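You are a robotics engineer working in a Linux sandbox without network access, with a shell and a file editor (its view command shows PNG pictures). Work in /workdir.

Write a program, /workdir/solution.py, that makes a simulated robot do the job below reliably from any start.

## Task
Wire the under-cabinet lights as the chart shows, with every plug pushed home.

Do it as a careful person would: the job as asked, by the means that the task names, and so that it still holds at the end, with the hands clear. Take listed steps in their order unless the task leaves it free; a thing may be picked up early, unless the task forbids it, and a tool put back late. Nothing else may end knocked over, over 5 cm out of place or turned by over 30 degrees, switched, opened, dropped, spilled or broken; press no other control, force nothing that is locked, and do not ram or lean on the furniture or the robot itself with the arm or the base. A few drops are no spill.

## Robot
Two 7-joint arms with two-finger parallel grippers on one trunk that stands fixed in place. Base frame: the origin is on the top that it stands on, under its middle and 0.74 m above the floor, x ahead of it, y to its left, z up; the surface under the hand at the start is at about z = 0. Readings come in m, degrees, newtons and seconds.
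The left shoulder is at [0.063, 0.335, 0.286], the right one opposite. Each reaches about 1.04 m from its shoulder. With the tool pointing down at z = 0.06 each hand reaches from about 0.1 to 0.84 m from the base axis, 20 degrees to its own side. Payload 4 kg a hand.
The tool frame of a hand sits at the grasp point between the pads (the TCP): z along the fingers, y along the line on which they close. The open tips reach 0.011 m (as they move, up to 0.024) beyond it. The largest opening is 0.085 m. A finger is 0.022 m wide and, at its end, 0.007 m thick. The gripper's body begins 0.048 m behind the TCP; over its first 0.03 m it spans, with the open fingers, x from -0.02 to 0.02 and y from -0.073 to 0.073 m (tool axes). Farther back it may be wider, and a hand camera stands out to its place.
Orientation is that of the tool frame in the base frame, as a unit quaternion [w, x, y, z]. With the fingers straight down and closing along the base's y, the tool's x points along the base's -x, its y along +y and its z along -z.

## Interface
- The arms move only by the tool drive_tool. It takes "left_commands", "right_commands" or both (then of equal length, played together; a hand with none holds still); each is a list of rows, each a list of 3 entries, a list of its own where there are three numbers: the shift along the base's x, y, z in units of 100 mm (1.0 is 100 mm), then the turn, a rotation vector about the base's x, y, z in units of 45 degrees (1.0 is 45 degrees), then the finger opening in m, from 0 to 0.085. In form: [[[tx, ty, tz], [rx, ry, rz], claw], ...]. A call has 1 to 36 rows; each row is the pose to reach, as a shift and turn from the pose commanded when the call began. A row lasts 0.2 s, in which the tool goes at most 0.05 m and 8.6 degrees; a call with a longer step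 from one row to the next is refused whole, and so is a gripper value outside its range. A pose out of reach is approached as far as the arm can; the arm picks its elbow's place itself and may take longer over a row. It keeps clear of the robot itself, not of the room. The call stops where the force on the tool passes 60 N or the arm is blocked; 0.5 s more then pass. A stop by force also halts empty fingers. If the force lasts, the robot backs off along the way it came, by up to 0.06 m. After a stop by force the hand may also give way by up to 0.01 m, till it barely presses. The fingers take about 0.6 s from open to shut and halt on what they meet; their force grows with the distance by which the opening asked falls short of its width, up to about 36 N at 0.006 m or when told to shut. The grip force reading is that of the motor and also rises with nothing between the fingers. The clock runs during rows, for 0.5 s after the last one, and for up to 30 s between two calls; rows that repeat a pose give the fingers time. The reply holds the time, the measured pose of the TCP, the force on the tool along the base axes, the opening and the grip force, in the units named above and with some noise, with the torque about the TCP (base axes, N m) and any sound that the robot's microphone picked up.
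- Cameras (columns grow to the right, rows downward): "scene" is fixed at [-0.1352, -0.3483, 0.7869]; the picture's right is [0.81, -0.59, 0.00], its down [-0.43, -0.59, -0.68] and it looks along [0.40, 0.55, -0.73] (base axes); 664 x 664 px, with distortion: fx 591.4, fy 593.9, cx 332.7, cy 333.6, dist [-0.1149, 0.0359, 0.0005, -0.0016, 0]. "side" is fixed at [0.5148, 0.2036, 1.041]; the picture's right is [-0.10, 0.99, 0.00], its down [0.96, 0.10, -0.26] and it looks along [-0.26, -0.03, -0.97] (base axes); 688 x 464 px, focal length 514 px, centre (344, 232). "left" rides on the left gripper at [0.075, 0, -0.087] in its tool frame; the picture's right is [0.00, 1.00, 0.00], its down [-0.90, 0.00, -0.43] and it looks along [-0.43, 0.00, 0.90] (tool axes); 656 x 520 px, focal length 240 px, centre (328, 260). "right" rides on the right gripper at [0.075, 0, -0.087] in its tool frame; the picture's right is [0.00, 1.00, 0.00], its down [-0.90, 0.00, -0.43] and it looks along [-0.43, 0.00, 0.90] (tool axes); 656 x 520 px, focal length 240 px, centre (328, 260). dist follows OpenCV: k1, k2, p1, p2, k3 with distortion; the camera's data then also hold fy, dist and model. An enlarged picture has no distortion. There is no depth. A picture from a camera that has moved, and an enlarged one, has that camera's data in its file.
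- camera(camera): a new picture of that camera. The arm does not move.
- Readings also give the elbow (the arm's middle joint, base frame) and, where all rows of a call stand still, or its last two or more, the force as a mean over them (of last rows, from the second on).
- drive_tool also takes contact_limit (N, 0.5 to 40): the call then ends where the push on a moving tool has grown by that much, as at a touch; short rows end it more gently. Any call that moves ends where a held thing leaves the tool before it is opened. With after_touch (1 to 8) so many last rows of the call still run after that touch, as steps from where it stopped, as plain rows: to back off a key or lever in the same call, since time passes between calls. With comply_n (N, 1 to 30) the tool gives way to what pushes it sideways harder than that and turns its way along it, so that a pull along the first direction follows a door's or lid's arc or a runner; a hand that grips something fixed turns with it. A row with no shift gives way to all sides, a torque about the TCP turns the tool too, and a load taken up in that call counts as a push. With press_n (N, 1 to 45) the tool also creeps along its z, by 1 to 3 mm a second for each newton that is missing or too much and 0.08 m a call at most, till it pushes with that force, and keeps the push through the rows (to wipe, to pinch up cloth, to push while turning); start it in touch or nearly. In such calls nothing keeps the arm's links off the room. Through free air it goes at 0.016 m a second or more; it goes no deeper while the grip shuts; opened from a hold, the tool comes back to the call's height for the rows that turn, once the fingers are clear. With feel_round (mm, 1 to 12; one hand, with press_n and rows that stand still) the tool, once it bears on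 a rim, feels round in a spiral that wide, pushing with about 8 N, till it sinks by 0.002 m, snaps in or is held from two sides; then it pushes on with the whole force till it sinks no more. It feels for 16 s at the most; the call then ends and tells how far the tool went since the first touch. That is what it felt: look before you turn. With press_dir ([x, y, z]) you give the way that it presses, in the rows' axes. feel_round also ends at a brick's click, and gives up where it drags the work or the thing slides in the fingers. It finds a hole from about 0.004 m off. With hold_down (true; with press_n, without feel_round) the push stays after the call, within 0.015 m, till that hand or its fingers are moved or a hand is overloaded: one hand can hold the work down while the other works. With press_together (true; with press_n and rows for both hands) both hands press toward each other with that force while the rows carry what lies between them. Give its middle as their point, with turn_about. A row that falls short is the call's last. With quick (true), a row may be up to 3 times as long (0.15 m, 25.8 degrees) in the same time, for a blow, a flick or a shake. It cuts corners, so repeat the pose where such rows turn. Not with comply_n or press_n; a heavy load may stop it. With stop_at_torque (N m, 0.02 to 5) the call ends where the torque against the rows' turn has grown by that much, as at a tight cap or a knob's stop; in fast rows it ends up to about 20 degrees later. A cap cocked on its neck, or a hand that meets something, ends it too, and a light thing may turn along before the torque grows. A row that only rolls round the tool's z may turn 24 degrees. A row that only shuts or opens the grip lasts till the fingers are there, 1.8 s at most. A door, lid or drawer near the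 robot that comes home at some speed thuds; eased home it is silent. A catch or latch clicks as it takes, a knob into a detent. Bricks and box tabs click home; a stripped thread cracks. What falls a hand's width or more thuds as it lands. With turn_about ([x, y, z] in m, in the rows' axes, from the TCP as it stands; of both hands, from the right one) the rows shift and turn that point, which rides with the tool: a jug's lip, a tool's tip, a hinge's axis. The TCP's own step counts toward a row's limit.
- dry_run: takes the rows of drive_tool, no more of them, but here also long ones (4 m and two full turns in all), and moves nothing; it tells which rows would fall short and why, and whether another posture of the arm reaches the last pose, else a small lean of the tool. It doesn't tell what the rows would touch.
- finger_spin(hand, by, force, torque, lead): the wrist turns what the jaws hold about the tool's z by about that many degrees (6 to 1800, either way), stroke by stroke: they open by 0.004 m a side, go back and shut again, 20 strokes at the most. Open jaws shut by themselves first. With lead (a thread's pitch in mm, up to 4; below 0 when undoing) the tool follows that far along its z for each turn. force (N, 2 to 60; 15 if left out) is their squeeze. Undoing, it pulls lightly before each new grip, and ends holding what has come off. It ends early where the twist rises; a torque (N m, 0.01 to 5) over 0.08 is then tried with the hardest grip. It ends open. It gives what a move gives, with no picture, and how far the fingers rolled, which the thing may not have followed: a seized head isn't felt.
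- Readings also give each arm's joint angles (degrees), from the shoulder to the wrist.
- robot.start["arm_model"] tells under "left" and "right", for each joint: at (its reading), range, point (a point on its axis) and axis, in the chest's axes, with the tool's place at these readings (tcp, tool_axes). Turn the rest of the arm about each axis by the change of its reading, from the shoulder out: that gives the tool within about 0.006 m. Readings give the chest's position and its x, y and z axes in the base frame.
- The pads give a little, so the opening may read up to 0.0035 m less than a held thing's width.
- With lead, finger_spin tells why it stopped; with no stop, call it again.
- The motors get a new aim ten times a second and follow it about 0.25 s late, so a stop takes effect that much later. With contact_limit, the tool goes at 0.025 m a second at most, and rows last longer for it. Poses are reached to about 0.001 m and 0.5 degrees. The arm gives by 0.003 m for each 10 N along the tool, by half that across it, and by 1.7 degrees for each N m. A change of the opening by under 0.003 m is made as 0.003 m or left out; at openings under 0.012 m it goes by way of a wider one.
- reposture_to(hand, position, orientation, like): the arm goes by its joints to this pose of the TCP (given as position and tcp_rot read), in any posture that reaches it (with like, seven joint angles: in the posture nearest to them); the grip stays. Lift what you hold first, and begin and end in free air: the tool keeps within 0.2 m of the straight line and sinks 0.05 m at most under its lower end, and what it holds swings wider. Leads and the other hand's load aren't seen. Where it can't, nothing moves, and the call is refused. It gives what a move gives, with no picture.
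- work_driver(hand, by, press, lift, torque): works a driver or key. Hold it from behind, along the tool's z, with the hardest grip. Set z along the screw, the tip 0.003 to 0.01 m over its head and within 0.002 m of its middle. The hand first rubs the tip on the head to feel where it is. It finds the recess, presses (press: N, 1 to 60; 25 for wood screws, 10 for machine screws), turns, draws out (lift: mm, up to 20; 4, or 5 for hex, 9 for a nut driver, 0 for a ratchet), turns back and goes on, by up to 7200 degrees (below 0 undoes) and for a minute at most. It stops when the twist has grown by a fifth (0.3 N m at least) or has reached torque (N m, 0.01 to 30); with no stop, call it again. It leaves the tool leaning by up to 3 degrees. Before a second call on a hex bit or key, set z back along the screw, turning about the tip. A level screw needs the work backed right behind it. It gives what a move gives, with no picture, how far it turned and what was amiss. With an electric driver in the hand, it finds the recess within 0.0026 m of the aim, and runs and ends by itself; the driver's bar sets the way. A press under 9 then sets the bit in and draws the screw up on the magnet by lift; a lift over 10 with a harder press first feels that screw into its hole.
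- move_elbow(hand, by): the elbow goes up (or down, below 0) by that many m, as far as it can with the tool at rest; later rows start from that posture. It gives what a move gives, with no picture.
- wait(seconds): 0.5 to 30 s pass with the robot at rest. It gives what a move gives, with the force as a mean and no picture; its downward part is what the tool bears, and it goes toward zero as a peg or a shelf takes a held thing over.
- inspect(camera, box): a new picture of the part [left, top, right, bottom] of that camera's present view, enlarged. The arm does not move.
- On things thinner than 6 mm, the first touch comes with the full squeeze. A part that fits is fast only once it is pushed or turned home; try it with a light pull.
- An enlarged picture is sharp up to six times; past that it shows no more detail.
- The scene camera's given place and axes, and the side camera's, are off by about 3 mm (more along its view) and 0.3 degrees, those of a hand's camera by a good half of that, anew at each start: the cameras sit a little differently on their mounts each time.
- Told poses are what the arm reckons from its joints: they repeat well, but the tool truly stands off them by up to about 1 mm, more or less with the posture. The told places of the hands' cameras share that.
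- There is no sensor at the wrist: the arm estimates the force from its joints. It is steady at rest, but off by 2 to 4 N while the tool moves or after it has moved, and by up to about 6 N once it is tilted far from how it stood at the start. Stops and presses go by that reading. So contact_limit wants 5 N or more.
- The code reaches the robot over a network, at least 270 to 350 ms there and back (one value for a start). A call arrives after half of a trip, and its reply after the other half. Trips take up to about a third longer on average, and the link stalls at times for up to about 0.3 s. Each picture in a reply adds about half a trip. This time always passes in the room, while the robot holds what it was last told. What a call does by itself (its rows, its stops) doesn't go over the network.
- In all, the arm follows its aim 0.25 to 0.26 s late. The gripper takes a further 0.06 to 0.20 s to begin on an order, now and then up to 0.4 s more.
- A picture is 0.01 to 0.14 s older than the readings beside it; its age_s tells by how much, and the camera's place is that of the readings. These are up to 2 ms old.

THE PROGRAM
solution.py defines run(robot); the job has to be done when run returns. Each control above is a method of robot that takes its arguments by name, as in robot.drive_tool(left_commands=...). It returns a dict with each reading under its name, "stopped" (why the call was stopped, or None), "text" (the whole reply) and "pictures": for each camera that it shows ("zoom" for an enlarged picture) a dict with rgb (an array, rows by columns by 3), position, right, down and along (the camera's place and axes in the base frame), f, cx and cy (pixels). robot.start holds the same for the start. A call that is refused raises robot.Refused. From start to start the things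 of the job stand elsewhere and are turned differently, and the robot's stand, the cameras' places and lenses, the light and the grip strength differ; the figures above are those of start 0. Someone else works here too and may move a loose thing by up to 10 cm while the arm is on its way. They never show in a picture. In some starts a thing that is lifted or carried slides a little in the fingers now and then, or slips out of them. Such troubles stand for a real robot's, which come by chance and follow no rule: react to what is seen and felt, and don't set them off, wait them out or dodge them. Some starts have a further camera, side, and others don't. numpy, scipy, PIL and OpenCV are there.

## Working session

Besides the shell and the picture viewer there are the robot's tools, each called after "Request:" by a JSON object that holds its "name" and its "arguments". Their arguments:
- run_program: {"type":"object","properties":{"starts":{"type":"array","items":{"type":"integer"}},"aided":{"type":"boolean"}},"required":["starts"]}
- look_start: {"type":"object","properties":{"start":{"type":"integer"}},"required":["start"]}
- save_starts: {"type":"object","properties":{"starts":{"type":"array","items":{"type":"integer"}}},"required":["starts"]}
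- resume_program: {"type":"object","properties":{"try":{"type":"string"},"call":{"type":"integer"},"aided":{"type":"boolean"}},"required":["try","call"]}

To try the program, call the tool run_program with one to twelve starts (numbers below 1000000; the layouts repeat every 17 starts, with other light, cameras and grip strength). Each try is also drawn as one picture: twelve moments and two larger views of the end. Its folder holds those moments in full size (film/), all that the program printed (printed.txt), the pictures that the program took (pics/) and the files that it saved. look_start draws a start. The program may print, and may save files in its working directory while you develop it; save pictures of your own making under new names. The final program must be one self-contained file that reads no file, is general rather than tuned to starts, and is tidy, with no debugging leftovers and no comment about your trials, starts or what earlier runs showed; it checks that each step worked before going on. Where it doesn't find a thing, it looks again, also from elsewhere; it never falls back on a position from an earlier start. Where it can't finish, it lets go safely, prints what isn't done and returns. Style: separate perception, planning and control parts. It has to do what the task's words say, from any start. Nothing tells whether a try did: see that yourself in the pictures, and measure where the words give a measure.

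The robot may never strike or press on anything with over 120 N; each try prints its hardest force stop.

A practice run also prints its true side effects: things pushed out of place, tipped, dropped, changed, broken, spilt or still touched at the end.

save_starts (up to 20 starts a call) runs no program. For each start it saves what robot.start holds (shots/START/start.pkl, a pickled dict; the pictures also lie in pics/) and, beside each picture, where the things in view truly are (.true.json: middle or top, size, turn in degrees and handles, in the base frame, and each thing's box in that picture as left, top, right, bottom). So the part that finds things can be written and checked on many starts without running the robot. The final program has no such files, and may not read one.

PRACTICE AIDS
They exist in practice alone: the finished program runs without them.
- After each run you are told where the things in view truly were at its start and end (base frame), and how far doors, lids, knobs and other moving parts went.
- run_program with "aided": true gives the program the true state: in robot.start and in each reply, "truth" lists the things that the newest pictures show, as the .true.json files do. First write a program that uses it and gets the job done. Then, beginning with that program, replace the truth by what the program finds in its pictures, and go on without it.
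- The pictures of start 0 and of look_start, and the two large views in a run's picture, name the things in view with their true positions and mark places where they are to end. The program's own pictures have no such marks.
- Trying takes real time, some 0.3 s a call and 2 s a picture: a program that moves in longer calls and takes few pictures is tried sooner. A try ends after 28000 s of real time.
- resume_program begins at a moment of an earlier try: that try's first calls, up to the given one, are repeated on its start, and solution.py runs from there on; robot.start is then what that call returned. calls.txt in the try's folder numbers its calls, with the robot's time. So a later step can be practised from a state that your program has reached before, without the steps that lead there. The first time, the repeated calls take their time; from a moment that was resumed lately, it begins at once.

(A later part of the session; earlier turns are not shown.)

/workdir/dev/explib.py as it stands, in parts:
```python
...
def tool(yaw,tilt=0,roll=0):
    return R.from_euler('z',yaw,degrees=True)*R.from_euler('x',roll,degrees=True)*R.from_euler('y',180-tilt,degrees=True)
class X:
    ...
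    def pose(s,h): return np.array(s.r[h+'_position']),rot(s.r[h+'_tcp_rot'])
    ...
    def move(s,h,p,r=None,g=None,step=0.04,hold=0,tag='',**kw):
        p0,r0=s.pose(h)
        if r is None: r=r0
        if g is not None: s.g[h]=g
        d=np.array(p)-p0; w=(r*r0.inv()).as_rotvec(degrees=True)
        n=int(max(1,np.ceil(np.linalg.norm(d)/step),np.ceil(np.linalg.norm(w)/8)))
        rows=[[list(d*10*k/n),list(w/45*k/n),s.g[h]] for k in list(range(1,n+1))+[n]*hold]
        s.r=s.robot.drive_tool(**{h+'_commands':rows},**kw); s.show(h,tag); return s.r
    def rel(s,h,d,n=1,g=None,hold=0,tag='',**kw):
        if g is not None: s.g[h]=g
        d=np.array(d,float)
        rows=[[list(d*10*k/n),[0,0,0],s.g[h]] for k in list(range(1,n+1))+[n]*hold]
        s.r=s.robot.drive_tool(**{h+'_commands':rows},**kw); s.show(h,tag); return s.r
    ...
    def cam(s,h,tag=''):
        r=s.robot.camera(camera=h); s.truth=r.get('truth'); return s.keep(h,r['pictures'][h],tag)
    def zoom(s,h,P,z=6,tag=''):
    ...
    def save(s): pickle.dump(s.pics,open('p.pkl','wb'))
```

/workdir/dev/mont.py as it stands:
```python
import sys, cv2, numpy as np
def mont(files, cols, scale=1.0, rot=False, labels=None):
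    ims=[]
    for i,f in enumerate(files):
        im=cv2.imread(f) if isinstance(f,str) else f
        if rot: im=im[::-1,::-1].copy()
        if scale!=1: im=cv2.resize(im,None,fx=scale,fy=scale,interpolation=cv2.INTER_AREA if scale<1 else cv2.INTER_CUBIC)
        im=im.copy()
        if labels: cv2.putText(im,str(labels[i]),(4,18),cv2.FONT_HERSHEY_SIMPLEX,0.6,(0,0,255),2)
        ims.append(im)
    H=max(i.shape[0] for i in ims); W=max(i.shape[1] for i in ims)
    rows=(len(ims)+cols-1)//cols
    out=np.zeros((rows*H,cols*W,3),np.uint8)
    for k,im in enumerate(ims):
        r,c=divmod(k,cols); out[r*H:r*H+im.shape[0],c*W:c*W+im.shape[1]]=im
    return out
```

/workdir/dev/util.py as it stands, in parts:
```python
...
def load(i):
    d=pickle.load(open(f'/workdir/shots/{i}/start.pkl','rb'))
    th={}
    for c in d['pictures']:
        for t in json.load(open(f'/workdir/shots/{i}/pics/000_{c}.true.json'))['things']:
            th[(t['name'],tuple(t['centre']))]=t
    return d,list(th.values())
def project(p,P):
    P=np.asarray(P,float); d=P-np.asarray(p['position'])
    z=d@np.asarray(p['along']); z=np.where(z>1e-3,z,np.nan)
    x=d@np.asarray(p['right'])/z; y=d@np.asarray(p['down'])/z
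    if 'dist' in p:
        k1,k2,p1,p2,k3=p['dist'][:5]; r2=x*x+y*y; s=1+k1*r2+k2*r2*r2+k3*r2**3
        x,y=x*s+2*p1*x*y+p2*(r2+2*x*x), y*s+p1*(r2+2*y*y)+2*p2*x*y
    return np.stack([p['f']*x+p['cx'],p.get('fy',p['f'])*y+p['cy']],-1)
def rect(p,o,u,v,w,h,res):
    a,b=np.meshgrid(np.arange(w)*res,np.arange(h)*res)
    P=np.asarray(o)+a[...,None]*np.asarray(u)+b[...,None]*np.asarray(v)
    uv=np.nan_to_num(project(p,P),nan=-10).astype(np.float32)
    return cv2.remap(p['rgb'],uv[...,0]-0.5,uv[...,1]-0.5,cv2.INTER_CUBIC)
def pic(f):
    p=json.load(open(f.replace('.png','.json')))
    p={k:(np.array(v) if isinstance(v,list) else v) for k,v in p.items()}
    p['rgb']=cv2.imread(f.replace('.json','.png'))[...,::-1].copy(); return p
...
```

View /workdir/dev/m0.png

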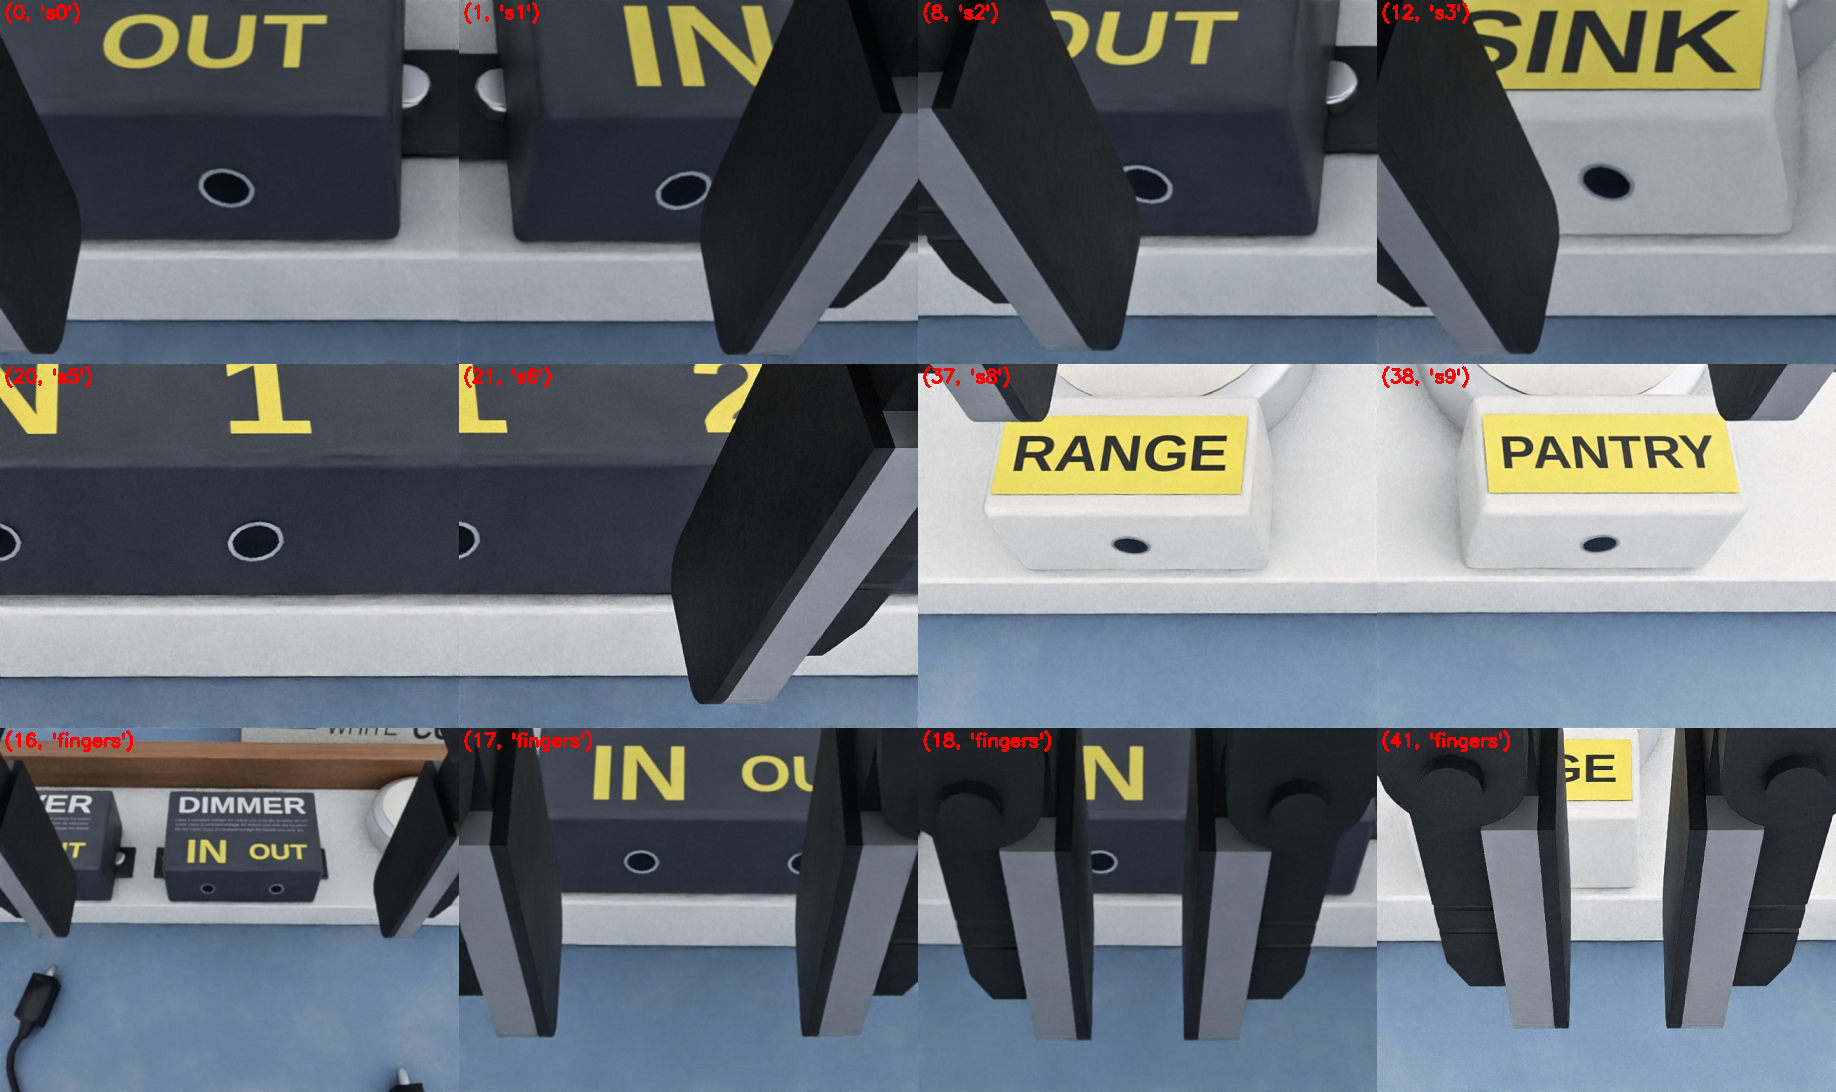

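```bash
cd /workdir/dev; cat > b1.py <<'E'
from util import *
from scipy.optimize import least_squares
from scipy.spatial.transform import Rotation as R
from scipy.ndimage import map_coordinates
np.set_printoptions(precision=4,suppress=True,linewidth=200)
P=pickle.load(open('../runs/003_start0/p.pkl','rb'))
Y=[0.422,0.34,0.303,0.207,0.12,0.081,0.042,0.003,-0.103,-0.219]
def find(p,c,u=np.array([0,-1,0.]),v=np.array([0,0,-1.])):
    res=1e-4;n=260
    o=c-(n/2)*res*(u+v)
    g=rect(p,o,u,v,n,n,res).astype(np.float32).mean(2); g=np.log(g+15)
    yy,xx=np.mgrid[-42:43,-42:43]; r=np.hypot(xx,yy)*0.1
    t=np.where(r<2.8,-1.0,0)/ (r<2.8).sum()+((r>3.4)&(r<3.9))/((r>3.4)&(r<3.9)).sum()
    s=cv2.matchTemplate(g,t.astype(np.float32),cv2.TM_CCORR)
    j=np.unravel_index(s.argmax(),s.shape); cc=np.array([j[1]+42.,j[0]+42.])
    for it in range(3):
        a=np.linspace(0,2*np.pi,48,endpoint=False); rr=np.arange(24,42,0.25)
        X=cc[0]+np.outer(np.cos(a),rr);Yy=cc[1]+np.outer(np.sin(a),rr)
        pr=map_coordinates(cv2.GaussianBlur(np.exp(g),(0,0),1),[Yy,X],order=1); d=np.gradient(pr,axis=1)
        w=np.maximum(d-0.5*d.max(1,keepdims=True),0)+1e-9; re=(w*rr).sum(1)/w.sum(1)
        A=np.stack([np.cos(a),np.sin(a),np.ones_like(a)],1); sol=np.linalg.lstsq(A,re,rcond=None)[0]; cc=cc+sol[:2]
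    rms=np.std(re-A@sol)
    return o+res*(cc[0]*u+cc[1]*v),sol[2]*res,rms*res,s.max()
obs=[]
for i,p in enumerate(P):
    if p['tag'][0]!='s': continue
    k=int(p['tag'][1:]); c,r,rms,sc=find(p,np.array([0.432,Y[k],0.033]))
    ok=rms<1.2e-4 and sc>0.5
    print(i,p['hand'],k,c,round(r*1e3,2),round(rms*1e3,2),round(sc,2),ok)
    if ok: obs.append((p,k,project(p,c)))
def res(x):
    out=[]
    for p,k,uv in obs:
        h=int(p['hand']=='right'); A=np.stack([p['right'],p['down'],p['along']],1)
        q=dict(p); q['position']=p['position']+A@x[12+6*h:15+6*h]; B=A@R.from_rotvec(x[15+6*h:18+6*h]).as_matrix()
        q['right'],q['down'],q['along']=B.T
        out+=list(project(q,[x[10],x[k],x[11]])-uv)
    return np.r_[out,x[12:15]/0.0017,x[15:18]/0.003,x[18:21]/0.0017,x[21:24]/0.003]
s=least_squares(res,np.r_[Y,0.432,0.033,np.zeros(12)],x_scale=1e-3); print(s.x*1e3,np.std(s.fun)); print((s.x[4]-s.x[:10])*1e3); print(s.fun.round(1))
E
python3 b1.py
```

```text
0 left 0 [0.432  0.4228 0.0317] 3.27 0.05 1.62 True
1 left 1 [0.432  0.3402 0.0312] 3.26 0.04 1.55 True
2 left 0 [0.432  0.4231 0.0301] 3.21 0.08 1.05 True
3 left 1 [0.432  0.3403 0.03  ] 3.21 0.08 1.09 True
4 left 1 [0.432  0.3416 0.0315] 3.28 0.05 1.53 True
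5 left 2 [0.432  0.3028 0.0314] 3.27 0.05 1.6 True
6 left 1 [0.432  0.3417 0.0304] 3.17 0.07 1.21 True
7 left 2 [0.432  0.303  0.0303] 3.18 0.09 1.19 True
8 left 2 [0.432  0.3037 0.0318] 3.02 0.28 1.12 False
9 left 3 [0.432  0.2063 0.0315] 3.27 0.05 1.4 True
10 left 2 [0.432  0.3041 0.0306] 3.19 0.08 1.13 True
11 left 3 [0.432  0.2064 0.0304] 3.36 0.06 1.06 True
12 left 3 [0.432  0.2075 0.0319] 3.27 0.04 1.38 True
13 left 4 [0.432  0.1181 0.0316] 3.26 0.05 1.52 True
14 left 3 [0.432  0.2077 0.0309] 3.31 0.06 1.11 True
15 left 4 [0.432  0.1183 0.0307] 3.17 0.07 1.17 True
19 right 4 [0.432  0.1165 0.0333] 3.33 0.05 1.59 True
20 right 5 [0.432  0.0776 0.0335] 3.32 0.05 1.55 True
21 right 6 [0.432  0.0462 0.0244] 3.21 0.41 0.21 False
22 right 4 [0.432  0.1163 0.0314] 3.31 0.05 1.35 True
23 right 5 [0.432  0.0772 0.0315] 3.32 0.05 1.29 True
24 right 6 [0.432  0.0383 0.0317] 3.31 0.05 1.31 True
25 right 5 [0.432  0.0747 0.0245] 3.22 0.42 0.14 False
26 right 6 [0.432  0.0405 0.0333] 3.33 0.05 1.58 True
27 right 7 [0.432  0.0015 0.0335] 3.33 0.05 1.56 True
28 right 5 [0.432  0.0794 0.0313] 3.33 0.05 1.16 True
29 right 6 [0.432  0.0404 0.0315] 3.31 0.05 1.25 True
30 right 7 [0.432  0.0015 0.0317] 3.31 0.04 1.29 True
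31 right 7 [0.432  0.0034 0.0334] 3.33 0.19 0.72 False
32 right 8 [ 0.432  -0.1023  0.0338] 3.33 0.05 1.33 True
33 right 7 [0.432  0.0032 0.0314] 3.32 0.05 1.29 True
34 right 8 [ 0.432  -0.1024  0.032 ] 3.31 0.06 1.08 True
35 right 8 [ 0.432  -0.1041  0.0417] 3.29 0.42 0.24 False
36 right 9 [ 0.432  -0.2171  0.0339] 3.33 0.3 0.56 False
37 right 8 [ 0.432  -0.0995  0.0316] 3.35 0.09 1.07 True
38 right 9 [ 0.432  -0.2173  0.0323] 3.31 0.05 1.04 True
[ 420.6556  339.451   301.4308  205.2274  117.0019   79.0074   40.9453    2.9625 -100.0742 -214.8842  429.4403   34.4297   -1.5376   -0.066    -1.4198    1.9463   -1.4607   -1.6416    0.9013
   -0.1641    1.5714    3.6202    0.9994    2.4301] 0.678011330272232
[-303.6537 -222.4491 -184.4288  -88.2255    0.       37.9945   76.0566  114.0395  217.0761  331.8861]
[ 0.4  0.1  0.9  1.4 -0.5  1.2  0.6  0.5 -1.1  1.1  0.3  1.3 -0.3  0.2 -0.1  0.3 -1.  -0.7 -0.4 -0.2  0.1 -0.7  0.6 -1.4  0.  -1.1  0.5 -0.8 -0.1 -1.4 -0.2  0.9 -0.7  0.5  0.3  0.3  0.8  0.8  0.
  0.7  0.3  0.3  0.2 -0.   0.2 -0.  -0.4 -0.1 -0.6 -0.1  0.6 -1.   0.3 -0.1  0.  -0.4 -0.9 -1.  -0.  -1.2 -0.9 -0.  -0.8  0.6 -0.5 -0.5  0.5 -0.1  0.9  1.2  0.3  0.8]
```

```bash
cd /workdir/dev; python3 -c "
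from util import *
np.set_printoptions(precision=4,suppress=True)
p=pic('../runs/002_start0/pics/014_zoom.png')
A=np.stack([p['right'],p['down'],p['along']],1)
from scipy.spatial.transform import Rotation as R
p['position']=p['position']+A@np.array([0.9,-0.16,1.57])*1e-3; B=A@R.from_rotvec([0.0036,0.001,0.0024]).as_matrix(); p['right'],p['down'],p['along']=B.T
h=np.radians(-20);u=np.array([np.cos(h),np.sin(h),0]);v=np.array([-u[1],u[0],0])
ims=[]
for z in (0.012,0.006):
    im=rect(p,np.array([0.303,-0.155,z])-0.045*u+0.015*v,u,-v,1400,600,0.00005)[...,::-1].copy()
    for k in range(0,1400,100): cv2.line(im,(k,0),(k,600),(0,0,255),1); cv2.putText(im,str(int(k*0.05-45)),(k+2,15),0,0.5,(0,0,255))
    for k in range(0,600,60): cv2.line(im,(0,k),(1400,k),(0,255,0),1)
    ims.append(im)
cv2.imwrite('m0.png',mont(ims,1,0.8))
"
```

```text
(no output)
```

View /workdir/dev/m0.png

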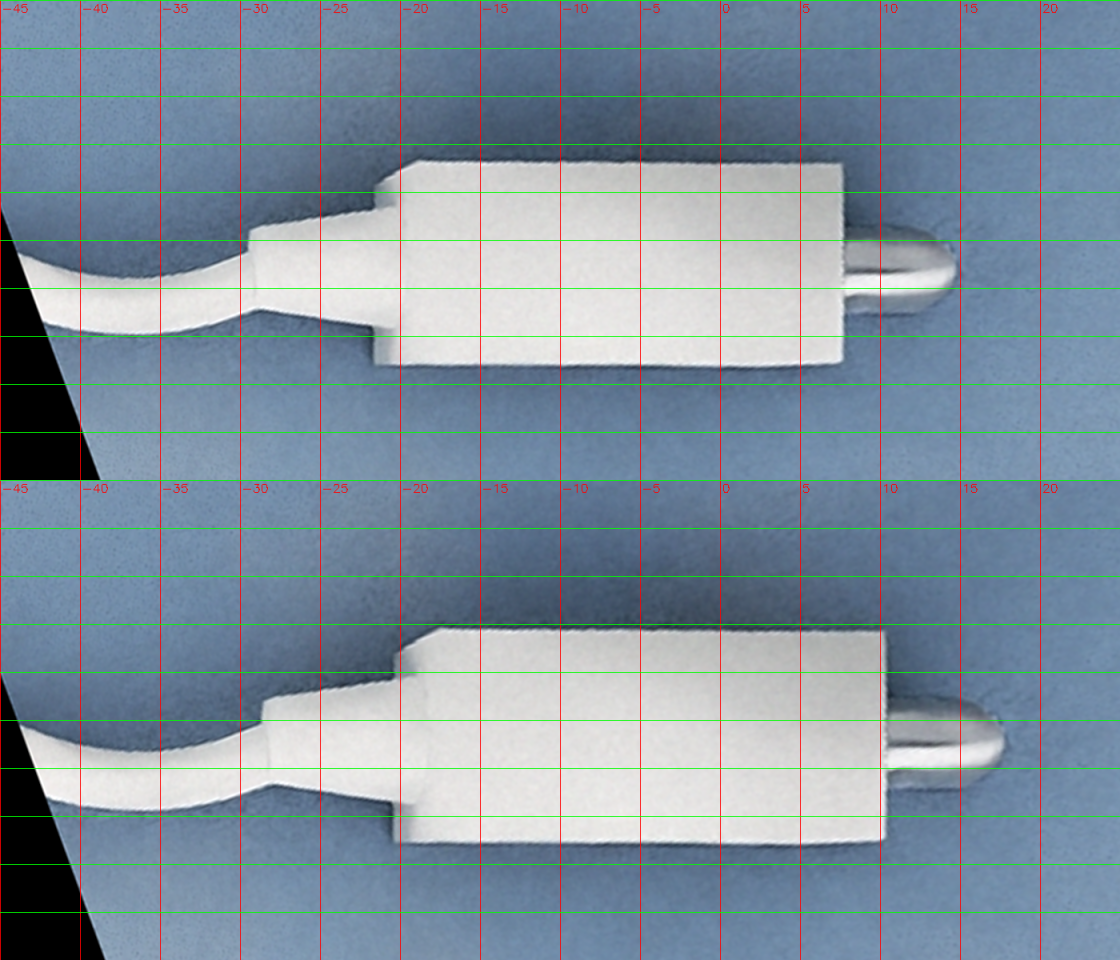

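```bash
cd /workdir/dev; cat > e2.py <<'E'
def run(robot):
    x=X(robot); h='right'
    hd=-12; u=np.array([np.cos(np.radians(hd)),np.sin(np.radians(hd)),0])
    g=np.array([0.351,0.059,0.026])-0.008*u
    x.move(h,g+[0,0,0.04],tool(hd),0.03,hold=2)
    x.move(h,g,tool(hd),0.03,step=0.02,hold=1)
    x.move(h,g,tool(hd),0.0,hold=2,tag='grip')
    p,r=x.pose(h); x.zoom(h,p+r.apply([-0.008,0,0.018]),5,'grip')
    x.move(h,g+[0,0,0.04],tool(hd),step=0.02)
    S=np.array([0.430,0.079,0.0344+0.0198])
    x.move(h,S-[0.026+0.010,0,0],tool(0),step=0.02,hold=2,tag='pre')
    x.move(h,S-[0.026+0.004,0,0],tool(0),step=0.02,hold=2,tag='pre')
    p,r=x.pose(h); x.zoom(h,p+r.apply([-0.008,0,0.018]),5,'pre')
    x.zoom('scene',S-[0.02,0,0.02],6,'pre')
    for k in range(11):
        x.rel(h,[0.002,0,0],hold=2,tag=f'in{k}')
        if abs(x.r[h+'_force'][0])>35: break
    p,r=x.pose(h); x.zoom(h,p+r.apply([-0.008,0,0.018]),5,'in')
    x.zoom('scene',S-[0.02,0,0.02],6,'in')
    x.rel(h,[-0.003,0,0],hold=2,tag='back')
    x.rel(h,[0,0,0],g=0.024,hold=2,tag='open')
    p,r=x.pose(h); x.zoom(h,p+r.apply([-0.008,0,0.018]),5,'open')
    x.rel(h,[0,0,0.08],n=3,hold=1)
    x.rel(h,[-0.03,0,0.04],n=3,g=0.085,hold=1)
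    x.cam(h); x.zoom('scene',S-[0.1,0,0.04],2.5,'end')
    x.save()
E
cat explib.py e2.py > ../solution.py
```

```text
(no output)
```

Request:
{"name": "run_program", "arguments": {"starts": [0], "aided": true}}

```text
start 0: the program ran to its end; ended at 39 s after 29 calls; force stops 0; side effects: none; picture: runs/004_start0/film.png
truly, at the start (base frame, m): black link lead middle [0.279, 0.479, 0.002]; black plug middle [0.391, 0.485, 0.006], turned -101.0 degrees; black plug middle [0.38, 0.43, 0.006], turned -101.0 degrees; black link lead middle [0.215, 0.2, 0.003]; black plug middle [0.32, 0.237, 0.006], turned -85.0 degrees; black plug middle [0.325, 0.182, 0.006], turned -84.0 degrees; white link lead middle [0.251, 0.107, 0.003]; white plug middle [0.362, 0.113, 0.006], turned -102.0 degrees; white plug middle [0.351, 0.059, 0.006], turned -102.0 degrees; white link lead middle [0.187, -0.021, 0.003]; white plug middle [0.303, -0.011, 0.006], turned -95.0 degrees; white plug middle [0.286, -0.07, 0.006], turned -104.0 degrees; white link lead middle [0.191, -0.141, 0.002]; white plug middle [0.303, -0.155, 0.006], turned -110.0 degrees; white plug middle [0.281, -0.207, 0.006], turned -113.0 degrees; wiring chart middle [0.676, 0.106, 0.133], turned -92.0 degrees
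truly, at the end (base frame, m): black link lead middle [0.279, 0.479, 0.002]; black plug middle [0.391, 0.485, 0.006], turned -101.0 degrees; black plug middle [0.38, 0.43, 0.006], turned -101.0 degrees; black link lead middle [0.215, 0.2, 0.003]; black plug middle [0.32, 0.237, 0.006], turned -85.0 degrees; black plug middle [0.325, 0.182, 0.006], turned -83.0 degrees; white link lead middle [0.288, 0.103, 0.01]; white plug middle [0.362, 0.113, 0.006], turned -102.0 degrees; white plug middle [0.422, 0.079, 0.032], turned -90.0 degrees; white link lead middle [0.187, -0.021, 0.003]; white plug middle [0.303, -0.011, 0.006], turned -95.0 degrees; white plug middle [0.286, -0.07, 0.006], turned -104.0 degrees; white link lead middle [0.191, -0.141, 0.002]; white plug middle [0.303, -0.155, 0.006], turned -110.0 degrees; white plug middle [0.281, -0.207, 0.006], turned -113.0 degrees; wiring chart middle [0.676, 0.106, 0.133], turned -92.0 degrees
9] w 0.0299 0.1 None []
 4.3 [0.3429, 0.0606, 0.0259] [-0.001, 0.105, 0.995, 0.001] F [1.0, 0.7, 0.7] T [0.09, 0.19, 0.01] w 0.0299 0.0 None []
grip 5.7 [0.3429, 0.0605, 0.026] [0.003, 0.105, 0.995, -0.001] F [-0.2, 1.9, 0.1] T [-0.09, -0.09, -0.03] w 0.012 35.9 None []
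 7.8 [0.3433, 0.0612, 0.0659] [-0.002, 0.104, 0.995, -0.002] F [-0.2, 1.5, -0.4] T [-0.21, -0.03, -0.02] w 0.012 36.6 None []
pre 9.7 [0.3943, 0.0786, 0.0545] [0.0, -0.003, 1.0, 0.001] F [0.0, 1.7, -0.6] T [-0.09, -0.08, 0.04] w 0.012 36.1 None []
pre 11.1 [0.3998, 0.0789, 0.0544] [0.0, 0.003, 1.0, 0.001] F [-0.2, 1.6, 0.2] T [-0.19, 0.04, 0.11] w 0.012 35.5 None []
in0 13.8 [0.4022, 0.0791, 0.0541] [0.0, 0.003, 1.0, 0.001] F [0.9, 0.6, 0.9] T [0.0, 0.24, 0.17] w 0.012 35.8 None []
in1 15.4 [0.4039, 0.0792, 0.0539] [0.0, 0.003, 1.0, 0.001] F [-0.2, 2.6, 0.2] T [-0.35, 0.06, 0.14] w 0.012 35.7 None []
in2 16.8 [0.4062, 0.0787, 0.0539] [0.0, 0.003, 1.0, 0.001] F [0.6, 2.8, -0.1] T [-0.36, 0.16, 0.13] w 0.012 35.6 None []
in3 18.3 [0.4065, 0.0795, 0.054] [-0.002, 0.003, 1.0, 0.0] F [-3.0, 0.4, 1.2] T [-0.05, 0.02, 0.07] w 0.012 36.3 None []
in4 19.8 [0.4075, 0.0797, 0.0523] [-0.004, 0.002, 1.0, 0.0] F [-3.9, 3.0, -1.1] T [-0.29, 0.06, 0.14] w 0.012 36.1 None []
in5 21.2 [0.4094, 0.0792, 0.0518] [-0.004, 0.002, 1.0, 0.0] F [-3.0, 1.9, -3.2] T [-0.16, 0.16, 0.08] w 0.012 36.1 None []
in6 22.8 [0.4102, 0.0792, 0.0518] [-0.005, 0.002, 1.0, -0.001] F [-5.2, 1.1, -1.2] T [-0.25, 0.15, 0.08] w 0.012 35.5 None []
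in7 24.2 [0.4109, 0.0792, 0.0518] [-0.006, 0.002, 1.0, -0.002] F [-8.3, 0.2, -0.3] T [-0.28, 0.06, 0.05] w 0.012 35.7 None []
in8 25.7 [0.4113, 0.0792, 0.0519] [-0.008, 0.001, 1.0, -0.001] F [-9.0, 0.9, -0.2] T [-0.27, 0.17, 0.05] w 0.012 35.6 None []
in9 27.2 [0.412, 0.0793, 0.0522] [-0.009, 0.0, 1.0, -0.002] F [-10.6, 0.1, -0.2] T [-0.2, 0.18, 0.05] w 0.012 35.6 None []
in10 28.7 [0.4149, 0.0792, 0.0516] [-0.008, 0.001, 1.0, -0.002] F [-11.2, 1.0, -0.1] T [-0.31, -0.06, -0.01] w 0.012 35.8 None ['heard: snap']
back 31.4 [0.4149, 0.0792, 0.0515] [-0.006, 0.001, 1.0, -0.001] F [-8.4, 1.7, -0.9] T [-0.31, -0.14, -0.01] w 0.012 35.9 None []
open 33.6 [0.4148, 0.0792, 0.0515] [-0.006, 0.002, 1.0, -0.001] F [-1.4, 2.4, 0.4] T [-0.26, -0.25, 0.02] w 0.0239 0.1 None []
 35.9 [0.4192, 0.0797, 0.1339] [0.0, 0.002, 1.0, 0.0] F [1.2, 1.8, 0.7] T [-0.26, 0.22, 0.18] w 0.0239 0.2 None []
 37.6 [0.3884, 0.0794, 0.1744] [0.0, 0.002, 1.0, 0.001] F [0.5, 1.4, -0.5] T [-0.09, 0.09, 0.13] w 0.0853 0.0 None []
```

```bash
cd /workdir/dev; cat > show.py <<'E'
import sys,glob
from util import *
run=sorted(glob.glob('../runs/%s*'%sys.argv[1]))[-1]
P=pickle.load(open(run+'/p.pkl','rb'))
sel=eval(sys.argv[2]) if len(sys.argv)>2 and sys.argv[2] else range(len(P))
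cols=int(sys.argv[3]) if len(sys.argv)>3 else 4; sc=float(sys.argv[4]) if len(sys.argv)>4 else 0.6
ims=[(P[i]['rgb'][::-1,::-1,::-1] if P[i]['hand'] in('left','right') else cv2.resize(P[i]['rgb'][...,::-1],None,fx=520/P[i]['rgb'].shape[0],fy=520/P[i]['rgb'].shape[0],interpolation=cv2.INTER_AREA)) for i in sel]
cv2.imwrite('m0.png',mont(ims,cols,sc,labels=[f"{i} {P[i]['tag']}" for i in sel]))
E
python3 show.py 004
```

```text
(no output)
```

View /workdir/dev/m0.png

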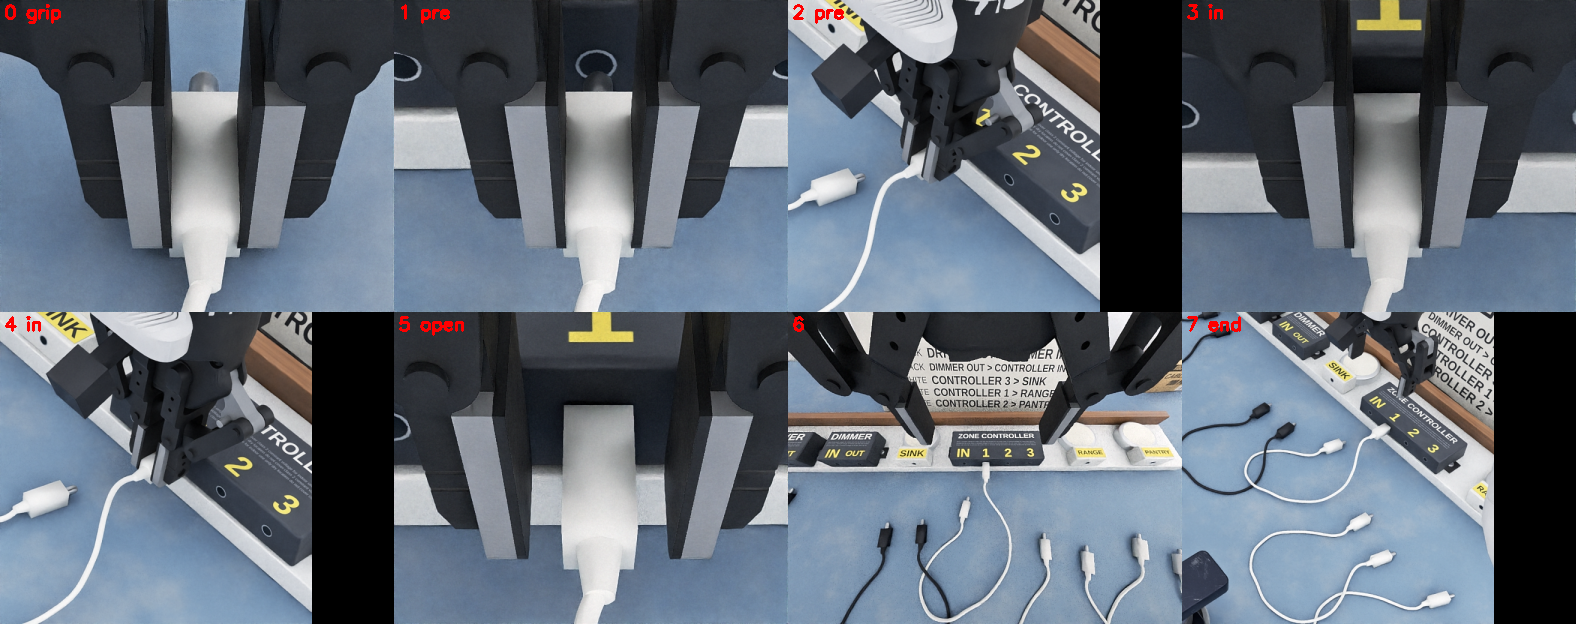

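```bash
cd /workdir/dev; python3 -c "
from util import *
for i in range(17):
    d,th=load(i)
    print(i,d['left_joint angles'],d['left_elbow'],d['left_tcp_rot'],'|',d['right_joint angles'],d['right_elbow'],d['right_tcp_rot'])
"; python3 - <<'E'
import sys; sys.path.insert(0,'/workdir/dev')
from util import *
from scipy.spatial.transform import Rotation as R
np.set_printoptions(precision=4,suppress=True,linewidth=200)
d,_=load(0)
for h in ('left','right'):
    m=d['arm_model'][h]; pts=np.array(m['point']+[m['tcp']]); ax=np.array(m['axis']); A=np.array(m['tool_axes']).T
    for j in range(7):
        r=R.from_rotvec(ax[j]/np.linalg.norm(ax[j])*np.radians(-m['at'][j]))
        pts[j+1:]=r.apply(pts[j+1:]-pts[j])+pts[j]; ax[j+1:]=r.apply(ax[j+1:]) if j<6 else ax[j+1:]; A=r.as_matrix()@A
    print(h,'zero posture\n',np.c_[pts[:7],ax],pts[7],A)
E
```

```text
0 [32.6, 25.5, 70.8, 98.2, -24.9, 74.2, -136.5] [0.222, 0.2379, 0.6632] [0.001, 0.001, 1.0, 0.002] | [19.9, 26.3, -21.5, 81.7, 9.7, 73.7, 137.9] [0.235, -0.2729, 0.664] [0.0, 0.0, 1.0, 0.0]
1 [22.7, 23.6, -18.1, 66.0, 7.1, 91.6, 140.8] [0.2159, 0.2711, 0.672] [-0.001, 0.0, 1.0, 0.0] | [122.3, -41.4, 77.9, 95.7, 40.4, 93.6, 134.7] [0.2149, -0.5558, 0.605] [0.001, 0.001, 1.0, 0.0]
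2 [25.8, 12.2, -16.7, 83.3, 3.5, 85.0, 137.5] [0.141, 0.2969, 0.6979] [0.001, 0.0, 1.0, -0.001] | [-44.7, 36.9, -86.3, 90.6, 36.9, 87.3, 137.4] [0.2281, -0.512, 0.626] [0.0, 0.0, 1.0, 0.0]
3 [-12.9, 31.0, -48.9, 82.4, 23.5, 77.1, 143.0] [0.2661, 0.385, 0.649] [0.0, 0.001, 1.0, 0.0] | [-13.3, 16.4, -48.6, 82.4, 12.2, 86.5, 145.2] [0.17, -0.3638, 0.691] [0.001, 0.0, 1.0, 0.001]
4 [14.2, 33.8, -25.4, 60.8, 13.9, 88.1, 143.8] [0.2871, 0.2791, 0.6371] [0.0, 0.0, 1.0, 0.0] | [119.8, -40.7, 78.2, 97.8, 39.7, 91.7, 136.1] [0.203, -0.5589, 0.6088] [0.001, 0.001, 1.0, 0.0]
5 [7.7, 23.5, -31.4, 88.3, 12.6, 71.8, 139.2] [0.2241, 0.314, 0.673] [0.0, 0.0, 1.0, 0.0] | [114.9, -29.9, 72.0, 102.7, 28.3, 87.7, 133.2] [0.1551, -0.511, 0.6541] [0.001, 0.001, 1.0, 0.0]
6 [15.1, 34.8, -26.2, 58.7, 14.6, 89.3, 142.8] [0.291, 0.274, 0.6328] [0.0, 0.001, 1.0, 0.0] | [104.5, -42.9, 66.5, 102.9, 39.0, 95.8, 139.6] [0.1399, -0.6011, 0.5979] [0.0, -0.001, 1.0, -0.001]
7 [-42.8, 26.7, -75.2, 82.5, 25.8, 90.2, 149.3] [0.1881, 0.4621, 0.665] [0.0, -0.001, 1.0, 0.001] | [19.2, 25.4, -21.8, 81.1, 9.6, 75.2, 138.4] [0.23, -0.277, 0.667] [0.001, 0.001, 1.0, 0.0]
8 [21.9, 24.2, -20.4, 65.3, 8.2, 91.8, 139.6] [0.22, 0.2719, 0.6711] [0.0, 0.0, 1.0, 0.0] | [6.7, 29.6, 47.0, 76.5, -21.3, 82.9, -140.9] [0.271, -0.3128, 0.6489] [0.0, 0.0, 1.0, 0.0]
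9 [-1.3, 16.6, -34.0, 87.8, 9.4, 78.6, 146.5] [0.177, 0.3389, 0.69] [0.0, -0.001, 1.0, 0.0] | [-38.3, 19.1, -75.3, 89.4, 18.5, 85.7, 142.4] [0.1571, -0.4201, 0.685] [0.001, 0.0, 1.0, 0.001]
10 [0.8, 23.0, -42.3, 81.0, 15.3, 81.8, 137.2] [0.2209, 0.3349, 0.6749] [0.0, 0.001, 1.0, -0.001] | [-44.5, 30.8, -81.7, 84.2, 30.5, 90.7, 144.5] [0.2019, -0.485, 0.651] [0.001, 0.0, 1.0, 0.0]
11 [-0.6, 19.2, -36.1, 89.2, 11.6, 75.3, 143.1] [0.1949, 0.3378, 0.6842] [0.001, 0.0, 1.0, 0.0] | [-40.9, 39.3, -84.0, 92.2, 39.3, 84.4, 134.1] [0.251, -0.5101, 0.6149] [0.0, 0.001, 1.0, 0.0]
12 [-2.8, 19.7, -41.6, 82.4, 13.0, 82.8, 141.3] [0.1981, 0.3441, 0.6829] [0.0, 0.0, 1.0, 0.0] | [-15.8, 15.1, -48.4, 86.2, 11.3, 83.6, 147.1] [0.159, -0.366, 0.6929] [0.001, 0.0, 1.0, 0.001]
13 [-50.9, 29.8, -80.8, 93.6, 29.7, 82.2, 147.1] [0.1802, 0.4948, 0.6542] [0.001, 0.0, 1.0, 0.0] | [16.5, 22.6, -22.5, 78.9, 8.6, 80.2, 141.0] [0.2139, -0.2901, 0.675] [0.0, 0.0, 1.0, 0.0]
14 [32.2, 19.4, 61.2, 91.0, -17.1, 79.9, -149.4] [0.1869, 0.2601, 0.6811] [-0.001, 0.0, 1.0, 0.001] | [36.9, 18.1, -8.0, 89.5, 2.6, 72.6, 134.8] [0.167, -0.256, 0.6859] [-0.001, 0.0, 1.0, 0.0]
15 [1.1, 8.8, -20.6, 89.5, 3.1, 82.4, 158.0] [0.1219, 0.3351, 0.7019] [-0.001, 0.0, 1.0, 0.0] | [26.4, 11.8, -15.4, 83.8, 3.1, 84.9, 138.2] [0.138, -0.298, 0.698] [0.0, 0.001, 1.0, 0.0]
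16 [24.7, 24.9, -17.5, 63.8, 7.3, 92.3, 139.6] [0.222, 0.2622, 0.6679] [0.0, 0.0, 1.0, 0.0] | [116.8, -30.3, 72.6, 101.9, 28.8, 88.0, 132.3] [0.1619, -0.5101, 0.6521] [0.002, 0.001, 1.0, 0.001]
left zero posture
 [[ 0.06    0.33   -0.1283  0.      0.     -1.    ]
 [ 0.06    0.3354  0.     -0.0001  1.      0.    ]
 [ 0.0599  0.3417  0.2104 -0.0001  0.      1.    ]
 [ 0.0599  0.3353  0.4208 -0.      1.     -0.    ]
 [ 0.0599  0.329   0.6293 -0.      0.0001  1.    ]
 [ 0.0599  0.3287  0.7352  0.      1.     -0.0001]
 [ 0.0599  0.3287  0.9027  0.      0.0001  1.    ]] [0.0599 0.3288 1.0447] [[-1.     -0.0001  0.    ]
 [ 0.0001 -1.      0.0001]
 [ 0.      0.0001  1.    ]]
right zero posture
 [[ 0.06   -0.33   -0.1283  0.      0.      1.    ]
 [ 0.06   -0.3354  0.     -0.0001  1.      0.    ]
 [ 0.06   -0.3417  0.2104 -0.      0.     -1.0001]
 [ 0.06   -0.3354  0.4209 -0.      1.      0.    ]
 [ 0.0601 -0.329   0.6293 -0.      0.     -1.    ]
 [ 0.0601 -0.3289  0.7352  0.0001  1.      0.0001]
 [ 0.0601 -0.3287  0.9026  0.0001 -0.     -1.    ]] [ 0.0602 -0.3287  1.0447] [[-1.     -0.0001 -0.0001]
 [ 0.0001 -1.      0.    ]
 [-0.0001  0.      1.    ]]
```

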